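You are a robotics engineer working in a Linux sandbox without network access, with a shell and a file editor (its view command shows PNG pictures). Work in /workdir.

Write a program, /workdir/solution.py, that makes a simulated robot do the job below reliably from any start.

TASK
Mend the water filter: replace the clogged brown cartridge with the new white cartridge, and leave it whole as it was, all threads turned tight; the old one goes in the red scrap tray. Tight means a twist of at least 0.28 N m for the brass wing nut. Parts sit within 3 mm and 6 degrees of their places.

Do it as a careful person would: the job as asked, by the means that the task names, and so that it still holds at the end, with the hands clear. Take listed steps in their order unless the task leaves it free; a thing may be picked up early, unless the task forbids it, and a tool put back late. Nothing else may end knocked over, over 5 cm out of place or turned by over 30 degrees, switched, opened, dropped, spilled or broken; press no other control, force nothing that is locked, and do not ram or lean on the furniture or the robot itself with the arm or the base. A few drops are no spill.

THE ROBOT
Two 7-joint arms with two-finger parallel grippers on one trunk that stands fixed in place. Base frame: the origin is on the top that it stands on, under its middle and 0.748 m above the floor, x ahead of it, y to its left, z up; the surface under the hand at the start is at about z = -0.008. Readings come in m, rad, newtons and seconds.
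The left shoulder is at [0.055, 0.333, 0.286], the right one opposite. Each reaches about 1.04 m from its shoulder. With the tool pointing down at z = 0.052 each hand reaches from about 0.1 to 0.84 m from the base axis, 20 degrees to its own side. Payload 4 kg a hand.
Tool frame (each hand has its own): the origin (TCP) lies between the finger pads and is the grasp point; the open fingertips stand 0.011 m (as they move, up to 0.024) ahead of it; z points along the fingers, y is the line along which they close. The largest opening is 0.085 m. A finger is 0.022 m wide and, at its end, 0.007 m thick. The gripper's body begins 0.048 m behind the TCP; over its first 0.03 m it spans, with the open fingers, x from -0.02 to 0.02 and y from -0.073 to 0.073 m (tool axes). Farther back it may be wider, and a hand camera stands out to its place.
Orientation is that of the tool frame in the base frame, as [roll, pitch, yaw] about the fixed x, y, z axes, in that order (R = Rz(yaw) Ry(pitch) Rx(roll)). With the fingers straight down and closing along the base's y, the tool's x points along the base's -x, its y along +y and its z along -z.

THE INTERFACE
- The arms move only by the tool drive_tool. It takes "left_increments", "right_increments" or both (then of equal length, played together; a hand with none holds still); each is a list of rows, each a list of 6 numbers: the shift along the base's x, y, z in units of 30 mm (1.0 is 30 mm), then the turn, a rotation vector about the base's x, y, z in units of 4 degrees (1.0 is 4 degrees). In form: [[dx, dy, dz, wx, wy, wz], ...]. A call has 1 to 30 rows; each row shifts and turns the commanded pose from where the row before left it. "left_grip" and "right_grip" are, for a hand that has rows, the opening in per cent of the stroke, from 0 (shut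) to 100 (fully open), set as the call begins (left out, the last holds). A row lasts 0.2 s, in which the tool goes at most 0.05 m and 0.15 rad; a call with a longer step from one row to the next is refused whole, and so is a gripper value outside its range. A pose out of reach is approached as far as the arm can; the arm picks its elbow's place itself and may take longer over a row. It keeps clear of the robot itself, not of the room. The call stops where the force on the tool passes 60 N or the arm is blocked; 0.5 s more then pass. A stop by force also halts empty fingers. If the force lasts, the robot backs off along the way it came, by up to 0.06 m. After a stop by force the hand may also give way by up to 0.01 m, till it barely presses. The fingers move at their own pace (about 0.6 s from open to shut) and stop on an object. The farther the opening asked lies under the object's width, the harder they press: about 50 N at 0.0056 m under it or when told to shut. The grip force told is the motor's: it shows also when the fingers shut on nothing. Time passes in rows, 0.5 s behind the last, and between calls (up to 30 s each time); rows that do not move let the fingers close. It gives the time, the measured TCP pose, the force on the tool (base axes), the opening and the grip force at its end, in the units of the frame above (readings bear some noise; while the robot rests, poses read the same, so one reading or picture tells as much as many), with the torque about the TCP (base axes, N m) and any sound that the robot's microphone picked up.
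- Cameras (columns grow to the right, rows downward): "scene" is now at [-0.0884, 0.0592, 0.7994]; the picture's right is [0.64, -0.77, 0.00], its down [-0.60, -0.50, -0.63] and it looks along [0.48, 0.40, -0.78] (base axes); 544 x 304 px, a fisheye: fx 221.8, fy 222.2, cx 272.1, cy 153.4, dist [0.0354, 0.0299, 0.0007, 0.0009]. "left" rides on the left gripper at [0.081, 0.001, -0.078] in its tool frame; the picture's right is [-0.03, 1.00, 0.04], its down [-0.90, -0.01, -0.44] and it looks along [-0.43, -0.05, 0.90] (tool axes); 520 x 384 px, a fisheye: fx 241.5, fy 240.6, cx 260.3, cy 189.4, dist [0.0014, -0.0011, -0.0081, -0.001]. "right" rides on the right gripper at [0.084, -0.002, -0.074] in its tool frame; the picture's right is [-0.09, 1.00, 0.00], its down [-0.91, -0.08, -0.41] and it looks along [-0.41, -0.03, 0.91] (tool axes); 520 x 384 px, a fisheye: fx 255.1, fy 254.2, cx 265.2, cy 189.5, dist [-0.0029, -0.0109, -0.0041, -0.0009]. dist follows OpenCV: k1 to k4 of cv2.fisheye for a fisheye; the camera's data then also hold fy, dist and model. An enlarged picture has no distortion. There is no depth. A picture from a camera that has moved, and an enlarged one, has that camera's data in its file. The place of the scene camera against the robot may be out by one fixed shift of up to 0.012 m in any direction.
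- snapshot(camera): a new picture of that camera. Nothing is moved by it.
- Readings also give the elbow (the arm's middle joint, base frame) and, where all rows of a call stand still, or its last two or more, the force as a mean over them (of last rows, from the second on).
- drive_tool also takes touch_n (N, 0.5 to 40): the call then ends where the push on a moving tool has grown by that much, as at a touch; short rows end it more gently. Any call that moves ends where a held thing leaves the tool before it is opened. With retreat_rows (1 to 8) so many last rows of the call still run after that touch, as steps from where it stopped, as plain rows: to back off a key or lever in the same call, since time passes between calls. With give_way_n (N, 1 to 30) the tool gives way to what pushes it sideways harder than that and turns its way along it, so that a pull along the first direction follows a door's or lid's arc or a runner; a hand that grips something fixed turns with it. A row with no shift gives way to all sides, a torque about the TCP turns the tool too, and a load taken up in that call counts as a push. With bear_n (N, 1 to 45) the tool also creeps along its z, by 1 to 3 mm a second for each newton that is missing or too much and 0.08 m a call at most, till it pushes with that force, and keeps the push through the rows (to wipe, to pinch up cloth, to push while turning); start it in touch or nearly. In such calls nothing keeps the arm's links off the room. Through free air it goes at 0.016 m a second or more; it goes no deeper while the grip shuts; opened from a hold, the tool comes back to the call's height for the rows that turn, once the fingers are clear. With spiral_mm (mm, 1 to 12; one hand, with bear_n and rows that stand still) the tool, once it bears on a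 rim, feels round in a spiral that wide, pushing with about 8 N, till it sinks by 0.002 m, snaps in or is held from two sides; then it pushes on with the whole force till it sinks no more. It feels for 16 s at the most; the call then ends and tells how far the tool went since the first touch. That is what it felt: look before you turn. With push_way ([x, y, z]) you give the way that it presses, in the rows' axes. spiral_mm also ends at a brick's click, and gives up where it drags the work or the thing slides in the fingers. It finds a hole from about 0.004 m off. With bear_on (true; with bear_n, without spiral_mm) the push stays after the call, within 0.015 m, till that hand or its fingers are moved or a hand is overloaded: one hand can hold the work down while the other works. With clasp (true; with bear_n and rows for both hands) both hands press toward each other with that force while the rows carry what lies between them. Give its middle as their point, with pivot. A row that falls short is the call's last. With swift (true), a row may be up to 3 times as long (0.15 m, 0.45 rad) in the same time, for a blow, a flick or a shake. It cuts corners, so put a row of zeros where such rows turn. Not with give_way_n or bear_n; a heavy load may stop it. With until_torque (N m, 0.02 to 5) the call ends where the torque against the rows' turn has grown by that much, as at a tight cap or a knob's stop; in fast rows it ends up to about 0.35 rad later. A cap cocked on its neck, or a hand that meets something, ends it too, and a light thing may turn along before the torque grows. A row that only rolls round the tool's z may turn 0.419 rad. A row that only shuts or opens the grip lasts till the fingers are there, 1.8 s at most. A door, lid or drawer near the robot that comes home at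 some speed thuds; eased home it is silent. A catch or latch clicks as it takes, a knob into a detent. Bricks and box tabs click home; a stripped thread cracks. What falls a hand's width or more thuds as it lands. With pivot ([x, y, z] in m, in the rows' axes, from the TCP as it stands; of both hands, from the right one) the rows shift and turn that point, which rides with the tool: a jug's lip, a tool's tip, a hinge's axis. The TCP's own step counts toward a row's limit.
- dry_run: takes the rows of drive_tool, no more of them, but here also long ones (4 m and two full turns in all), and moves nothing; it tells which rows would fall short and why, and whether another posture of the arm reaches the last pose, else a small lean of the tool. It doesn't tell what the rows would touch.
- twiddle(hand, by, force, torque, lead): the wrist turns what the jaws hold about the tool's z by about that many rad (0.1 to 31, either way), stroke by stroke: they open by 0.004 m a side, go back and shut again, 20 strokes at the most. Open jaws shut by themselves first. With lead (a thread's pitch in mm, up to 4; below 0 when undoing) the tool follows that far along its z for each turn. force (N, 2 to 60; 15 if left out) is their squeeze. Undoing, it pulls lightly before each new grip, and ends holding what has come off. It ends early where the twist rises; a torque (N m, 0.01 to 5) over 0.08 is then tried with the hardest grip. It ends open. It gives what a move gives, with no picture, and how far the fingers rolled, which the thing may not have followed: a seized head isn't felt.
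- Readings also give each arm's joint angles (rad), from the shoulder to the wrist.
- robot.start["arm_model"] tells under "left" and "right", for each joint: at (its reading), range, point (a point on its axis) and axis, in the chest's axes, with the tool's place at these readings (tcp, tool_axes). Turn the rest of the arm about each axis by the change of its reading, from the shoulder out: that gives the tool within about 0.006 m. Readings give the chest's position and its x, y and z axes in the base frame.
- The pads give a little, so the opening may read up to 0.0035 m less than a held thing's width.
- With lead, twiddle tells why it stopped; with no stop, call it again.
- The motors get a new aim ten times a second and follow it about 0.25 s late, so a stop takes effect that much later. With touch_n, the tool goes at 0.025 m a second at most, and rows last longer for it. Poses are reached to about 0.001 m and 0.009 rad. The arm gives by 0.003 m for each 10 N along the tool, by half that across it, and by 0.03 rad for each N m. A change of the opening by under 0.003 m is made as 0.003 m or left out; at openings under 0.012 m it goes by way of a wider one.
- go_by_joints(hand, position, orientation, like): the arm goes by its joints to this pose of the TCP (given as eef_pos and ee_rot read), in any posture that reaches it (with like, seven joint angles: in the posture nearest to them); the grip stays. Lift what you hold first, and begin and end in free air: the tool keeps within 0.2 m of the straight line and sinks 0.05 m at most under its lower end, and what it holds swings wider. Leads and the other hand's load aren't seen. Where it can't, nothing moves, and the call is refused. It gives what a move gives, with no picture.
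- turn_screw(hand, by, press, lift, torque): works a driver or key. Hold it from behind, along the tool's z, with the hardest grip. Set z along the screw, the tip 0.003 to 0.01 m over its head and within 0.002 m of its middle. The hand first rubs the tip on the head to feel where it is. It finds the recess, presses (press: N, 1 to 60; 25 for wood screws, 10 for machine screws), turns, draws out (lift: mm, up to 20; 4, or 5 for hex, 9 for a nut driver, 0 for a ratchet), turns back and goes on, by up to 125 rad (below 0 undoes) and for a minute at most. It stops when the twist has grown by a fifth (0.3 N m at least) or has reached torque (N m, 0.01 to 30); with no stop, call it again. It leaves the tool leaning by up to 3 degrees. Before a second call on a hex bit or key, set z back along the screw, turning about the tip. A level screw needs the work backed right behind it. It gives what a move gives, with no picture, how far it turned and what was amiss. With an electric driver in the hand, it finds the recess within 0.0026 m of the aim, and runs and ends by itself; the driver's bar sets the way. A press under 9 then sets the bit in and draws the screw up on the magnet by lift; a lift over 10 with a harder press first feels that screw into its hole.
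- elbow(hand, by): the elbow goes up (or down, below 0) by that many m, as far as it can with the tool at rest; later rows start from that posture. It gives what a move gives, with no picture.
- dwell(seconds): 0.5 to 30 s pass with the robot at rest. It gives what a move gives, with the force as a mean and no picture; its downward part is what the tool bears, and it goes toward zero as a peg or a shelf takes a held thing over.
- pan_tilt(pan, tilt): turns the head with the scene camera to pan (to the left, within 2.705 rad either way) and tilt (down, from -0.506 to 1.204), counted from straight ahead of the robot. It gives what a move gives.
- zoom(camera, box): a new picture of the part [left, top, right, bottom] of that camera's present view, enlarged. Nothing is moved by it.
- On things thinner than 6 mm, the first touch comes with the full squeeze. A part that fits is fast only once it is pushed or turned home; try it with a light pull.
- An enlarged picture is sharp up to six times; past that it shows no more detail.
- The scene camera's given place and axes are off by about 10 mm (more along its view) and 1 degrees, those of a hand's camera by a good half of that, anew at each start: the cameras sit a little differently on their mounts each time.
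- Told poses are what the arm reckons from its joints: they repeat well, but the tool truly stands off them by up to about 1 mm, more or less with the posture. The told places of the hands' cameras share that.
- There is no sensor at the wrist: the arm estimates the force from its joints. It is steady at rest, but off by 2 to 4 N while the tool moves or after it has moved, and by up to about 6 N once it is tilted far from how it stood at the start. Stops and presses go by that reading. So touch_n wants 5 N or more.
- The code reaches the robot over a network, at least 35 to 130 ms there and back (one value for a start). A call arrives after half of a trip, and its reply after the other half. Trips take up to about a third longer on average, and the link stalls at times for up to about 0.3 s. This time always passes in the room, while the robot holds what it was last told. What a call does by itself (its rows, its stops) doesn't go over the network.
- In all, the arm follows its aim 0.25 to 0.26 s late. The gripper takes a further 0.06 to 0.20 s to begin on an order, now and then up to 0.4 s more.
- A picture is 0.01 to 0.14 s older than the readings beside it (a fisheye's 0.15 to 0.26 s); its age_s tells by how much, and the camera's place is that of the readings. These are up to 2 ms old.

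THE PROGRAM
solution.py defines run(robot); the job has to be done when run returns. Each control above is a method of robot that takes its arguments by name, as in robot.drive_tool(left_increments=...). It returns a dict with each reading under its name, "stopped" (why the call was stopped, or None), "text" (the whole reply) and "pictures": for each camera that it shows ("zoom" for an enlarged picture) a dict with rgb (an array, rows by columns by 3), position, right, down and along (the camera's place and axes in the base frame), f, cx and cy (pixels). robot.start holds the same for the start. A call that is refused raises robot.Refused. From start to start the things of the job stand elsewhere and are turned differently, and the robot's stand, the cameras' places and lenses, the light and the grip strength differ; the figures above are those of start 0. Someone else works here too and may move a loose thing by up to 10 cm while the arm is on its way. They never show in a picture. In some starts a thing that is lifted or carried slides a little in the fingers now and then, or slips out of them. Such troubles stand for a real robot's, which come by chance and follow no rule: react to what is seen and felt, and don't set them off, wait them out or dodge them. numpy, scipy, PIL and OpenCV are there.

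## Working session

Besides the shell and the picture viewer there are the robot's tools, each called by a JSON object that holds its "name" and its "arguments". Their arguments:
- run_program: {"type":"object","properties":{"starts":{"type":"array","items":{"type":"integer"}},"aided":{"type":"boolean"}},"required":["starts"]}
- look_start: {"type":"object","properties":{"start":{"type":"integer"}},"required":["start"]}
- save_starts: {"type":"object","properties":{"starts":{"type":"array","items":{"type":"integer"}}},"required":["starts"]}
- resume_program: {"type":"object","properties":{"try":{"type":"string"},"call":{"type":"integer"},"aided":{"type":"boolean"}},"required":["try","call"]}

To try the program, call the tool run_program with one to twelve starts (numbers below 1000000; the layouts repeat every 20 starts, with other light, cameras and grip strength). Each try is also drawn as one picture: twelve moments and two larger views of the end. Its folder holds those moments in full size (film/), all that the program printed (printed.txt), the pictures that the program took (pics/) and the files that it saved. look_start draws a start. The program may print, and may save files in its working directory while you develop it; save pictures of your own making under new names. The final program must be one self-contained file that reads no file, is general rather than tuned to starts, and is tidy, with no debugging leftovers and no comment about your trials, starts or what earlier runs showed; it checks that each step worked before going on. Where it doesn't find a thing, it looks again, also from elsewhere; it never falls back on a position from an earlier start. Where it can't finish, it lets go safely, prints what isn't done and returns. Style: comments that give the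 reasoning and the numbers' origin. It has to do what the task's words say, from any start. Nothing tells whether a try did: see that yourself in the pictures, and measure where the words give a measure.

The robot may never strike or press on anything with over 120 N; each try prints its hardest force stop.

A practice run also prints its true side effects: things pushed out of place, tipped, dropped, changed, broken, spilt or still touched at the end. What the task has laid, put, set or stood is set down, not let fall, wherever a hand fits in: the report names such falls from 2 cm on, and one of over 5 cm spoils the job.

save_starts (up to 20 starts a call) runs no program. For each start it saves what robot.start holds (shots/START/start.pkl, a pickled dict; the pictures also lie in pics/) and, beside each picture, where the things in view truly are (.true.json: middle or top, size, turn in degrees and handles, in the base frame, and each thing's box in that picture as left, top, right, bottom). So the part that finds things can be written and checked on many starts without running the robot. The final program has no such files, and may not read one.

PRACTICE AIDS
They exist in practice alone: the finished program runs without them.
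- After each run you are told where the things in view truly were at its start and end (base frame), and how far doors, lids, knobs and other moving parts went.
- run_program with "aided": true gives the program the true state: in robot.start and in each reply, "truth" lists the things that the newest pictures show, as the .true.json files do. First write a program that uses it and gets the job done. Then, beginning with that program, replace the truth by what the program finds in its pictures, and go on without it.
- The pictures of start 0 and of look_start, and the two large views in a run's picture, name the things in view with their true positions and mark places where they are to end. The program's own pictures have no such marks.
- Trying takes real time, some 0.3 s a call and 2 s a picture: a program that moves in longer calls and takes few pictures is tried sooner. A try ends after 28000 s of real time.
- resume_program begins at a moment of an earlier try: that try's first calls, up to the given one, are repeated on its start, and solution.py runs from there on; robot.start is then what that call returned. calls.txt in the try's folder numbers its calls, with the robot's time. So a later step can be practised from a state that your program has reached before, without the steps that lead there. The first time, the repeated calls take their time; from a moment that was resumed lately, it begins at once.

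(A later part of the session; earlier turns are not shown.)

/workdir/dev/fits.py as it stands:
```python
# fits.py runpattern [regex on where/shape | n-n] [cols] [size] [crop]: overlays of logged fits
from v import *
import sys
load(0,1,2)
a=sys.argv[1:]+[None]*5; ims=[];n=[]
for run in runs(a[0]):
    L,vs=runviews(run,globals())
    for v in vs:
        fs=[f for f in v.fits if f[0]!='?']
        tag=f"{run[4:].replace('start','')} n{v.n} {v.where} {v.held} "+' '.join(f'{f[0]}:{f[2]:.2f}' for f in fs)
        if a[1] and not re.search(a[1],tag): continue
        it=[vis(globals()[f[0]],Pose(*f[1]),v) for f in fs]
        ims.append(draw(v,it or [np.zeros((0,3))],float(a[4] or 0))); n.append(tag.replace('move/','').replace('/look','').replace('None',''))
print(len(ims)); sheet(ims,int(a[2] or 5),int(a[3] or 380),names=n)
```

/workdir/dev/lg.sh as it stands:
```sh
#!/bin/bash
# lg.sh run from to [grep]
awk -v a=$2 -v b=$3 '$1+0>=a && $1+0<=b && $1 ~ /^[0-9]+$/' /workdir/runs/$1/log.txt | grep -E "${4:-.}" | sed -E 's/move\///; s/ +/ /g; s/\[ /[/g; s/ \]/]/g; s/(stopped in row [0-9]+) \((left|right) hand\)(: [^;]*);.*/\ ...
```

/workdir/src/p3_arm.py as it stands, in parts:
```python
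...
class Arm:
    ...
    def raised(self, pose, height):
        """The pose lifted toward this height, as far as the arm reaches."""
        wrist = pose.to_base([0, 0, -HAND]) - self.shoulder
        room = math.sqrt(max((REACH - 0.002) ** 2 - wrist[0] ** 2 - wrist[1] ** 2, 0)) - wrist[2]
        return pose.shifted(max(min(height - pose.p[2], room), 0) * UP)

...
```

{"name": "run_program", "arguments": {"starts": [100,102,103,104,105,106,107,108,109,110,111,116], "aided": true}}

```text
start 100: the program ran to its end; ended at 358 s after 211 calls; force stops 0; side effects: none; picture: runs/017_start100/film.png
truly, at the start (base frame, m): white cartridge middle [0.131, 0.24, 0.037], turned 86.0 degrees; black sealing cap middle [0.37, 0.235, 0.131], turned -146.0 degrees; clear filter dome middle [0.37, 0.235, 0.103], turned -146.0 degrees; brass wing nut middle [0.37, 0.235, 0.18], turned -146.0 degrees; clogged brown cartridge middle [0.37, 0.235, 0.082], turned -146.0 degrees; bore scrap top [0.589, 0.36, -0.004], turned -140.0 degrees; leaflet middle [0.498, -0.083, 0.119], turned -162.0 degrees
truly, at the end (base frame, m): white cartridge middle [0.131, 0.24, 0.037], turned 86.0 degrees; black sealing cap middle [0.202, 0.156, 0.004], turned -109.0 degrees; clear filter dome middle [0.427, 0.434, 0.058], turned -114.0 degrees; brass wing nut middle [0.507, 0.13, 0.003], turned -101.0 degrees; clogged brown cartridge middle [0.37, 0.235, 0.082], turned -146.0 degrees; bore scrap top [0.589, 0.36, -0.004], turned -140.0 degrees; leaflet middle [0.498, -0.083, 0.119], turned -162.0 degrees
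168 Trying again: the left arm stopped: stopped in row 4 (left hand): the held thing left the tool; the 
187 Trying again: the left arm stopped: stopped in row 10 (left hand): the held thing left the tool; the
207 Trying again: the left arm stopped: stopped (left hand): the held thing left the tool; the commanded
211 ^^^^^^^^^^
  File "solution.py", line 1006, in move
    raise Mishap(f"the {part.name} is not {goal}")
<run_path>.Mishap: the cap is not on the table

end 211 357.8

start 102: the program ran to its end; ended at 753 s after 419 calls; force stops 0; side effects: none; picture: runs/017_start102/film.png
truly, at the start (base frame, m): white cartridge middle [0.285, -0.23, 0.039], turned -70.0 degrees; black sealing cap middle [0.289, -0.019, 0.14], turned -87.0 degrees; clear filter dome middle [0.289, -0.019, 0.11], turned -87.0 degrees; brass wing nut middle [0.289, -0.019, 0.195], turned -61.0 degrees; clogged brown cartridge middle [0.289, -0.019, 0.087], turned -87.0 degrees; bore scrap top [0.292, 0.235, -0.006], turned -80.0 degrees; leaflet middle [0.504, 0.001, 0.127], turned -95.0 degrees; red scrap tray middle [0.292, 0.235, 0.006], turned -80.0 degrees
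truly, at the end (base frame, m): white cartridge middle [0.289, -0.019, 0.087], turned 36.0 degrees; black sealing cap middle [0.289, -0.019, 0.14], turned -88.0 degrees; clear filter dome middle [0.289, -0.019, 0.11], turned -88.0 degrees; brass wing nut middle [0.289, -0.019, 0.193], turned -122.0 degrees; clogged brown cartridge middle [0.293, 0.236, 0.043], turned 10.0 degrees; bore scrap top [0.292, 0.235, -0.006], turned -80.0 degrees
230 Trying again: the left arm stopped: stopped in row 11 (left hand): the held thing left the tool; the
330 Trying again: the left arm stopped: stopped (left hand): the held thing left the tool; the commanded
end 419 752.8

start 103: the program ran to its end; ended at 638 s after 355 calls; force stops 0; side effects: none; picture: runs/017_start103/film.png
truly, at the start (base frame, m): white cartridge middle [0.207, -0.174, 0.041], turned 147.0 degrees; black sealing cap middle [0.322, -0.114, 0.138], turned -79.0 degrees; clear filter dome middle [0.322, -0.114, 0.109], turned -79.0 degrees; brass wing nut middle [0.322, -0.114, 0.19], turned 180.0 degrees; clogged brown cartridge middle [0.322, -0.114, 0.087], turned -79.0 degrees; bore scrap top [0.267, 0.151, -0.002], turned -82.0 degrees; red scrap tray middle [0.267, 0.151, 0.008], turned -82.0 degrees; leaflet middle [0.573, -0.106, 0.124], turned -76.0 degrees
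truly, at the end (base frame, m): white cartridge middle [0.323, -0.114, 0.087], turned -165.0 degrees; black sealing cap middle [0.323, -0.114, 0.138], turned -81.0 degrees; clear filter dome middle [0.323, -0.113, 0.109], turned -117.0 degrees; brass wing nut middle [0.322, -0.114, 0.19], turned -28.0 degrees; clogged brown cartridge middle [0.268, 0.152, 0.045], turned -29.0 degrees; bore scrap top [0.267, 0.151, -0.002], turned -82.0 degrees
end 355 637.7

start 104: the program ran to its end; ended at 38 s after 25 calls; force stops 0; side effects: none; picture: runs/017_start104/film.png
truly, at the start (base frame, m): white cartridge middle [0.171, 0.064, 0.035], turned 52.0 degrees; black sealing cap middle [0.336, 0.176, 0.123], turned -138.0 degrees; clear filter dome middle [0.336, 0.176, 0.096], turned -138.0 degrees; brass wing nut middle [0.336, 0.176, 0.169], turned -138.0 degrees; clogged brown cartridge middle [0.336, 0.176, 0.077], turned -138.0 degrees; bore scrap top [0.521, 0.346, -0.003], turned -120.0 degrees; leaflet middle [0.594, -0.025, 0.131], turned -126.0 degrees
truly, at the end (base frame, m): white cartridge middle [0.171, 0.064, 0.035], turned 52.0 degrees; black sealing cap middle [0.336, 0.176, 0.123], turned -138.0 degrees; clear filter dome middle [0.336, 0.176, 0.096], turned -138.0 degrees; brass wing nut middle [0.336, 0.176, 0.169], turned -138.0 degrees; clogged brown cartridge middle [0.336, 0.176, 0.077], turned -138.0 degrees; bore scrap top [0.521, 0.346, -0.003], turned -120.0 degrees; red scrap tray middle [0.521, 0.346, 0.008], turned -120.0 degrees; leaflet middle [0.594, -0.025, 0.131], turned -126.0 degrees
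25 olution.py", line 763, in measure_filter
    raise Mishap("the wing nut is not to be made out")
<run_path>.Mishap: the wing nut is not to be made out

end 25 38.3

start 105: the program ran to its end; ended at 671 s after 372 calls; force stops 0; side effects: none; picture: runs/017_start105/film.png
truly, at the start (base frame, m): white cartridge middle [0.184, -0.228, 0.039], turned -156.0 degrees; black sealing cap middle [0.259, -0.026, 0.133], turned -101.0 degrees; clear filter dome middle [0.259, -0.026, 0.105], turned -101.0 degrees; brass wing nut middle [0.259, -0.026, 0.182], turned -101.0 degrees; clogged brown cartridge middle [0.259, -0.026, 0.084], turned -101.0 degrees; bore scrap top [0.327, 0.232, -0.002], turned -84.0 degrees; leaflet middle [0.564, -0.125, 0.125], turned -92.0 degrees; red scrap tray middle [0.327, 0.232, 0.009], turned -84.0 degrees
truly, at the end (base frame, m): white cartridge middle [0.26, -0.025, 0.084], turned -151.0 degrees; black sealing cap middle [0.26, -0.026, 0.133], turned -97.0 degrees; clear filter dome middle [0.26, -0.026, 0.105], turned -106.0 degrees; brass wing nut middle [0.259, -0.026, 0.181], turned -91.0 degrees; clogged brown cartridge middle [0.33, 0.233, 0.043], turned 102.0 degrees; bore scrap top [0.327, 0.232, -0.002], turned -84.0 degrees
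270 Trying again: the left arm stopped: stopped in row 6 (left hand): the held thing left the tool; the 
end 372 671.2

start 106: the program ran to its end; ended at 455 s after 271 calls; force stops 0; side effects: none; picture: runs/017_start106/film.png
truly, at the start (base frame, m): white cartridge middle [0.416, 0.196, 0.04], turned -158.0 degrees; black sealing cap middle [0.503, 0.077, 0.135], turned -177.0 degrees; clear filter dome middle [0.503, 0.077, 0.106], turned -177.0 degrees; brass wing nut middle [0.503, 0.077, 0.186], turned -41.0 degrees; clogged brown cartridge middle [0.503, 0.077, 0.085], turned -177.0 degrees; bore scrap top [0.753, 0.087, -0.002], turned 165.0 degrees; leaflet middle [0.431, -0.188, 0.123], turned -167.0 degrees
truly, at the end (base frame, m): white cartridge middle [0.503, 0.077, 0.085], turned -171.0 degrees; black sealing cap middle [0.522, 0.305, 0.006], turned -150.0 degrees; clear filter dome middle [0.33, 0.065, 0.061], turned 170.0 degrees; brass wing nut middle [0.586, 0.225, 0.005], turned 1.0 degrees; clogged brown cartridge middle [0.752, 0.087, 0.044], turned -109.0 degrees; bore scrap top [0.753, 0.086, -0.002], turned 165.0 degrees; leaflet middle [0.431, -0.188, 0.123], turned -167.0 degrees; red scrap tray middle [0.753, 0.086, 0.008], turned 165.0 degrees
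136 Trying again: the left arm stopped: stopped in row 6 (left hand): the held thing left the tool; the 
149 Trying again: the left arm stopped: stopped in row 6 (left hand): the held thing left the tool; the 
270 ~~~~~~~~~~~~^^
Refused: it found no way there; nothing moved

end 270 454.8

start 107: the program ran to its end; ended at 675 s after 356 calls; force stops 0; side effects: none; picture: runs/017_start107/film.png
truly, at the start (base frame, m): white cartridge middle [0.212, -0.2, 0.045], turned -61.0 degrees; black sealing cap middle [0.238, -0.056, 0.147], turned -87.0 degrees; clear filter dome middle [0.238, -0.056, 0.116], turned -87.0 degrees; brass wing nut middle [0.238, -0.056, 0.202], turned 134.0 degrees; clogged brown cartridge middle [0.238, -0.056, 0.093], turned -87.0 degrees; bore scrap top [0.195, 0.206, 0.001], turned -74.0 degrees; leaflet middle [0.574, -0.082, 0.137], turned -90.0 degrees; red scrap tray middle [0.195, 0.206, 0.012], turned -74.0 degrees
truly, at the end (base frame, m): white cartridge middle [0.238, -0.056, 0.093], turned -98.0 degrees; black sealing cap middle [0.239, -0.056, 0.147], turned -87.0 degrees; clear filter dome middle [0.238, -0.056, 0.116], turned -86.0 degrees; brass wing nut middle [0.238, -0.056, 0.2], turned 121.0 degrees; clogged brown cartridge middle [0.198, 0.207, 0.05], turned -68.0 degrees; bore scrap top [0.195, 0.206, 0.001], turned -74.0 degrees
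end 356 675.3

start 108: the program ran to its end; ended at 692 s after 372 calls; force stops 0; side effects: none; picture: runs/017_start108/film.png
truly, at the start (base frame, m): white cartridge middle [0.065, -0.219, 0.041], turned 16.0 degrees; black sealing cap middle [0.266, -0.088, 0.131], turned -89.0 degrees; clear filter dome middle [0.266, -0.088, 0.104], turned -89.0 degrees; brass wing nut middle [0.266, -0.088, 0.179], turned -142.0 degrees; clogged brown cartridge middle [0.266, -0.088, 0.084], turned -89.0 degrees; bore scrap top [0.243, 0.188, 0.001], turned -72.0 degrees; leaflet middle [0.535, -0.042, 0.129], turned -101.0 degrees
truly, at the end (base frame, m): white cartridge middle [0.266, -0.088, 0.084], turned 110.0 degrees; black sealing cap middle [0.266, -0.089, 0.131], turned -88.0 degrees; clear filter dome middle [0.266, -0.089, 0.104], turned -89.0 degrees; brass wing nut middle [0.266, -0.088, 0.178], turned 126.0 degrees; clogged brown cartridge middle [0.253, 0.19, 0.045], turned -34.0 degrees; bore scrap top [0.243, 0.188, 0.001], turned -72.0 degrees
end 372 691.8

start 109: the program ran to its end; ended at 657 s after 356 calls; force stops 0; side effects: none; picture: runs/017_start109/film.png
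truly, at the start (base frame, m): white cartridge middle [0.242, -0.169, 0.041], turned -115.0 degrees; black sealing cap middle [0.22, -0.027, 0.135], turned -89.0 degrees; clear filter dome middle [0.22, -0.027, 0.107], turned -89.0 degrees; brass wing nut middle [0.22, -0.027, 0.186], turned 93.0 degrees; clogged brown cartridge middle [0.22, -0.027, 0.085], turned -89.0 degrees; bore scrap top [0.228, 0.217, -0.001], turned -105.0 degrees; leaflet middle [0.517, -0.105, 0.135], turned -92.0 degrees; red scrap tray middle [0.228, 0.217, 0.011], turned -105.0 degrees
truly, at the end (base frame, m): white cartridge middle [0.22, -0.028, 0.085], turned -177.0 degrees; black sealing cap middle [0.22, -0.027, 0.135], turned -89.0 degrees; clear filter dome middle [0.22, -0.027, 0.107], turned -89.0 degrees; brass wing nut middle [0.22, -0.027, 0.184], turned 139.0 degrees; clogged brown cartridge middle [0.22, 0.214, 0.045], turned 121.0 degrees; bore scrap top [0.228, 0.217, -0.001], turned -105.0 degrees
177 Trying again: the old cartridge sits badly in the fingers
187 Trying again: the old cartridge sits badly in the fingers
end 356 657.0

start 110: the program ran to its end; ended at 660 s after 375 calls; force stops 0; side effects: none; picture: runs/017_start110/film.png
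truly, at the start (base frame, m): white cartridge middle [0.287, -0.232, 0.034], turned 127.0 degrees; black sealing cap middle [0.31, -0.037, 0.125], turned -85.0 degrees; clear filter dome middle [0.31, -0.037, 0.098], turned -85.0 degrees; brass wing nut middle [0.31, -0.037, 0.172], turned -85.0 degrees; clogged brown cartridge middle [0.31, -0.037, 0.077], turned -85.0 degrees; bore scrap top [0.308, 0.205, -0.006], turned -82.0 degrees; red scrap tray middle [0.308, 0.205, 0.006], turned -82.0 degrees; leaflet middle [0.616, -0.13, 0.119], turned -105.0 degrees
truly, at the end (base frame, m): white cartridge middle [0.31, -0.037, 0.077], turned 117.0 degrees; black sealing cap middle [0.311, -0.037, 0.125], turned -84.0 degrees; clear filter dome middle [0.311, -0.037, 0.098], turned -85.0 degrees; brass wing nut middle [0.31, -0.037, 0.172], turned -70.0 degrees; clogged brown cartridge middle [0.309, 0.207, 0.038], turned 126.0 degrees; bore scrap top [0.308, 0.205, -0.006], turned -82.0 degrees
end 375 660.4

start 111: the program ran to its end; ended at 461 s after 265 calls; force stops 0; side effects: bore dome is still touched; picture: runs/017_start111/film.png
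truly, at the start (base frame, m): white cartridge middle [0.426, -0.011, 0.043], turned -75.0 degrees; black sealing cap middle [0.573, 0.0, 0.14], turned -179.0 degrees; clear filter dome middle [0.573, 0.0, 0.111], turned -179.0 degrees; brass wing nut middle [0.573, 0.0, 0.191], turned -17.0 degrees; clogged brown cartridge middle [0.573, 0.0, 0.089], turned -179.0 degrees; bore scrap top [0.844, 0.028, 0.0], turned 172.0 degrees; leaflet middle [0.534, -0.294, 0.138], turned -180.0 degrees
truly, at the end (base frame, m): white cartridge middle [0.572, 0.001, 0.089], turned 174.0 degrees; black sealing cap middle [0.573, 0.001, 0.14], turned -178.0 degrees; clear filter dome middle [0.282, 0.034, 0.291], turned -154.0 degrees; brass wing nut middle [0.363, 0.131, 0.008], turned -146.0 degrees; clogged brown cartridge middle [0.842, 0.026, 0.047], turned 172.0 degrees; bore scrap top [0.844, 0.028, 0.0], turned 172.0 degrees
265 in swing
    like=[float(q) for q in self.posture(pose)])
                            ~~~~~~~~~~~~^^^^^^
TypeError: 'NoneType' object is not iterable

end 265 460.6

start 116: the program ran to its end; ended at 373 s after 221 calls; force stops 0; side effects: bore cartridge is still touched; picture: runs/017_start116/film.png
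truly, at the start (base frame, m): white cartridge middle [0.442, 0.114, 0.041], turned -83.0 degrees; black sealing cap middle [0.463, 0.026, 0.136], turned -176.0 degrees; clear filter dome middle [0.463, 0.026, 0.107], turned -176.0 degrees; brass wing nut middle [0.463, 0.026, 0.186], turned -176.0 degrees; clogged brown cartridge middle [0.463, 0.026, 0.086], turned -176.0 degrees; bore scrap top [0.701, 0.05, -0.002], turned -164.0 degrees; leaflet middle [0.396, -0.328, 0.132], turned -164.0 degrees
truly, at the end (base frame, m): white cartridge middle [0.442, 0.114, 0.262], turned -83.0 degrees; black sealing cap middle [0.234, -0.094, 0.007], turned 119.0 degrees; clear filter dome middle [0.554, 0.21, 0.062], turned -152.0 degrees; brass wing nut middle [0.298, -0.014, 0.006], turned 137.0 degrees; clogged brown cartridge middle [0.701, 0.049, 0.045], turned 49.0 degrees; bore scrap top [0.701, 0.05, -0.002], turned -164.0 degrees; red scrap tray middle [0.701, 0.05, 0.009], turned -164.0 degrees
220 ~~~~~~~~~~~~^^
Refused: it found no way there; nothing moved

end 220 373.2
```

```bash
cd /workdir
for r in 100 102 105 106; do echo == $r; dev/lg.sh 017_start$r 1 999 | grep -B3 -A1 "held thing left the tool$" | grep -v PRINT | sed 's/: the held thing left the tool/ LEFT/; s/ F \[[^]]*\] T [-0-9.]*//' | cut -c1-130; done; grep -h MOVED runs/017*/log.txt | head; echo; dev/lg.sh 017_start109 168 200 'FIT|hold|take'
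```

```text
== 100
166 FIT update NUT [505.4 130.9 -9.4] d [-0.4 0.1 -1.9] tilt 0.0 s 0.975 share 0.77
166 FIT update CARTRIDGE [86.6 168.3 -6.8] d [-40.4 -59.3 0.1] tilt 0.0 s 0.975 share 0.26
167 set_down/bring/travel/swing l [314.5 66.1 249.4] w 23.2 held[0 0 26] tilt0 yaw50 
168 set_down/lower/move l [314.4 66.2 231.8] w 0.0 held[1 1 219] tilt0 yaw-76 heard: thud stopped in row 4 LEFT
169 recover l [314.4 66.3 231.7] w 0.0 held[0 1 228] tilt0 yaw-76 
--
184 take/lower/move l [314.5 66.4 30.7] w 58.0 
185 take/close_on/grip l [314.5 66.4 30.6] w 22.8 
186 take/move l [314.1 66.7 60.7] w 22.8 held[1 1 27] tilt0 yaw-75 
187 set_down/overlook/travel/rise/move l [314. 66.2 248.] w 0.0 held[0 -1 237] tilt0 yaw-52 heard: thud stopped in row 10 LEFT
188 recover l [314.1 66.1 247.9] w 0.0 held[1 2 244] tilt0 yaw-54 
== 102
227 take/lower/move l [284.8 -229.8 70.6] w 85.3 
228 take/close_on/grip l [284.6 -229.7 70.8] w 57.1 
229 take/move l [284.8 -230.3 101.4] w 57.1 held[-18 0 26] tilt0 yaw-59 
230 fit_on/bring/travel/rise/move l [284.9 -229.9 306.1] w 14.5 held[-130 5 235] tilt0 yaw-32 heard: thud stopped in row 11 LEFT
231 recover l [284.8 -230. 305.8] w 0.0 held[-130 6 235] tilt0 yaw-32 
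== 105
267 take/move l [9.4 -173.7 162.7] w 66.7 
268 take/lower/move l [10. -174. 135.4] w 66.7 
269 take/close_on/grip l [10. -173.9 135.3] w 32.4 
270 take/move l [9.8 -174.8 162.7] w 0.0 held[1 0 103] tilt0 yaw-45 stopped in row 6 LEFT
271 recover l [9.8 -174.8 162.6] w 0.0 held[1 0 103] tilt0 yaw-45 
== 106
133 take/lower/move l [502.3 77.2 181.5] w 67.2 
134 take/close_on/grip l [502.4 77.5 181.6] w 34.0 
135 take/move l [503. 77.9 211.6] w 34.0 held[0 1 75] tilt0 yaw33 
136 set_down/overlook/travel/rise/move l [502.4 77.3 313.9] w 0.0 held[0 0 208] tilt0 yaw34 stopped in row 6 LEFT
137 recover l [502.4 77.3 313.8] w 0.0 held[0 0 208] tilt0 yaw34 
--
146 take/move l [501.7 77.2 208.9] w 68.4 
147 take/lower/move l [502.2 77.6 181.4] w 68.4 
148 take/close_on/grip l [502.1 77.5 181.3] w 33.6 
149 take/move l [501.8 78.1 211.5] w 0.0 held[2 0 105] tilt0 yaw34 stopped in row 6 LEFT
150 recover l [501.7 78. 211.6] w 0.0 held[2 0 106] tilt0 yaw34 
 202  362.2    MOVED clogged brown cartridge [0.223, 0.215, 0.048] -> [0.22, 0.214, 0.045] tilt 0

168 take/move r [220.8 -27. 147.7] F [0 1 -2] T 0.04 w 51.6 held[-19 0 27] tilt0 yaw-74 
176 set_down/line_up/check_hold/look r [228.6 217.5 115.8] F [-1 1 -2] T -0.12 w 51.6 held[-19 1 23] tilt13 yaw-76 
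177 FIT check_hold CARTRIDGE [230.5 216.7 43.2] d [2. -0.4 4.3] tilt 0.0 s 0.982 share 0.15
186 set_down/line_up/check_hold/look r [229.2 216.8 116.] F [-2 0 -1] T -0.23 w 51.6 held[-19 0 23] tilt13 yaw-76 
187 FIT check_hold CARTRIDGE [230.9 216.7 43.7] d [2. 0.2 4.5] tilt 0.0 s 0.982 share 0.17
196 set_down/line_up/check_hold/look r [228.6 217. 115.9] F [-2 0 -1] T -0.2 w 51.6 held[-20 1 26] tilt9 yaw-75 
197 FIT check_hold CARTRIDGE [232.6 217.9 37.9] d [4.1 1.1 -1.1] tilt 0.0 s 0.982 share 0.56
```

```bash
cd /workdir && Q=1 dev/lg.sh 017_start106 266 270; Q=1 dev/lg.sh 017_start116 217 220;  Q=1 dev/lg.sh 017_start111 263 265; dev/lg.sh 017_start104 10 25 FIT; cd dev; python fits.py '017*' 'recover|^109 n1[789].*hold|^104.*NUT' 5 380
```

```text
266 fit_on/let_go/grip r [502.4 77.4 118.6] F [-1 1 4] T 0.18 w 85.2 q [1.1 0.9 0.1 1.2 0.6 1.2 -2.] 
267 fit_on/let_go/move r [502.5 77.1 166.7] F [-2 0 2] T 0.07 w 85.2 q [1.1 0.8 0.1 1.2 0.6 1.2 -1.9] 
268 fit_on/let_go/sight/look r [502.5 77.3 166.3] F [-3 0 2] T 0.07 w 85.2 q [1.1 0.8 0.1 1.2 0.6 1.2 -1.9] 
269 FIT sight CARTRIDGE [502.1 77.1 40.] d [-0.4 -0.1 0.2] tilt 0.0 s 0.99 share 0.83
270 take/use/rise/move r [502.5 77.7 262.2] F [-1 1 1] T -0.03 w 85.2 q [1.1 0.8 0.1 1. 0.6 1.4 -1.8] 
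270 REFUSED go_by_joints it found no way there; nothing moved
270 Traceback (most recent call last):
270 PRINT ~~~~~~~~~~~~^^
217 take/lower/move l [441.7 114.1 74.] F [1 0 2] T -0.2 w 85.2 q [-0.1 0.6 -0.3 2.2 -1.4 0.4 2.5] 
218 take/close_on/grip l [441.8 114.3 74.4] F [2 0 2] T -0.24 w 53.3 q [-0.1 0.6 -0.3 2.2 -1.4 0.4 2.5] 
219 take/move l [441.9 113.8 104.5] F [1 0 -1] T -0.31 w 53.3 q [-0. 0.5 -0.2 2.2 -1.2 0.5 2.3] held[-19 0 28] tilt0 yaw-8 
220 fit_on/bring/travel/rise/move l [441.8 114.1 296.4] F [1 0 0] T -0.25 w 53.3 q [0.1 0.2 -0. 1.9 -0.7 0.9 1.6] held[-19 0 28] tilt0 yaw-8 
220 REFUSED go_by_joints it found no way there; nothing moved
220 Traceback (most recent call last):
220 PRINT ~~~~~~~~~~~~^^
263 take/close_on/grip r [282.4 33.5 141.] F [0 0 1] T 0.08 w 34.3 q [1. 0.5 -0. 1.8 0. 0.8 -0.] 
264 take/move r [282.2 33.2 171.6] F [0 0 0] T -0.01 w 34.3 q [1. 0.4 -0. 1.8 0. 0.9 -0.] held[1 -1 76] tilt0 yaw-32 
265 fit_on/bring/travel/rise/move r [281.9 33.6 366.5] F [1 0 1] T 0.08 w 34.3 q [1. 0.3 -0.1 1.3 0. 1.5 -0.] held[0 0 75] tilt0 yaw-32 
265 Traceback (most recent call last):
265 PRINT in swing
13 FIT calibrate ? [306.5 142.4 271.6] d [-0.1 -0. -0.1] tilt 180.0 s 1.0 share 0.88
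15 FIT measure_filter KNOB_WITH_HUB [334.9 172. 5.9] d [6.9 -8. -4.1] tilt 0.0 s 1.0 share 0.85
15 FIT measure_filter KNOB_WITH_HUB [334.9 172. 5.9] d [6.9 -8. -14.1] tilt 0.0 s 1.0 share 0.85
15 FIT measure_filter KNOB_WITH_HUB [337.2 176. 22.3] d [9.2 -4. -7.7] tilt 0.0 s 1.0 share 0.37
15 FIT measure_filter KNOB_WITH_HUB [338.5 177.4 32.7] d [10.5 -2.6 -7.3] tilt 0.0 s 1.0 share 0.27
15 FIT measure_filter KNOB_WITH_HUB [337.9 183.8 49.] d [9.9 3.8 -1.] tilt 0.0 s 1.0 share 0.22
15 FIT measure_filter KNOB_WITH_HUB [341.3 195.3 65.6] d [13.3 15.3 5.6] tilt 0.0 s 1.0 share 0.28
15 FIT measure_filter KNOB_WITH_HUB [339.6 188.6 62.6] d [11.6 8.6 -7.4] tilt 0.0 s 1.0 share 0.37
25 FIT measure_filter KNOB_TOP [336. 175.5 143.9] d [1.1 3.6 3.] tilt 0.0 s 0.945 share 0.31
25 FIT measure_filter NUT [334.5 173.3 143.6] d [-1.5 -2.2 -1.3] tilt 0.0 s 0.945 share 0.23
25 FIT measure_filter NUT [334.8 173.3 142.7] d [0.2 0. -0.8] tilt 0.0 s 0.945 share 0.15
14
```

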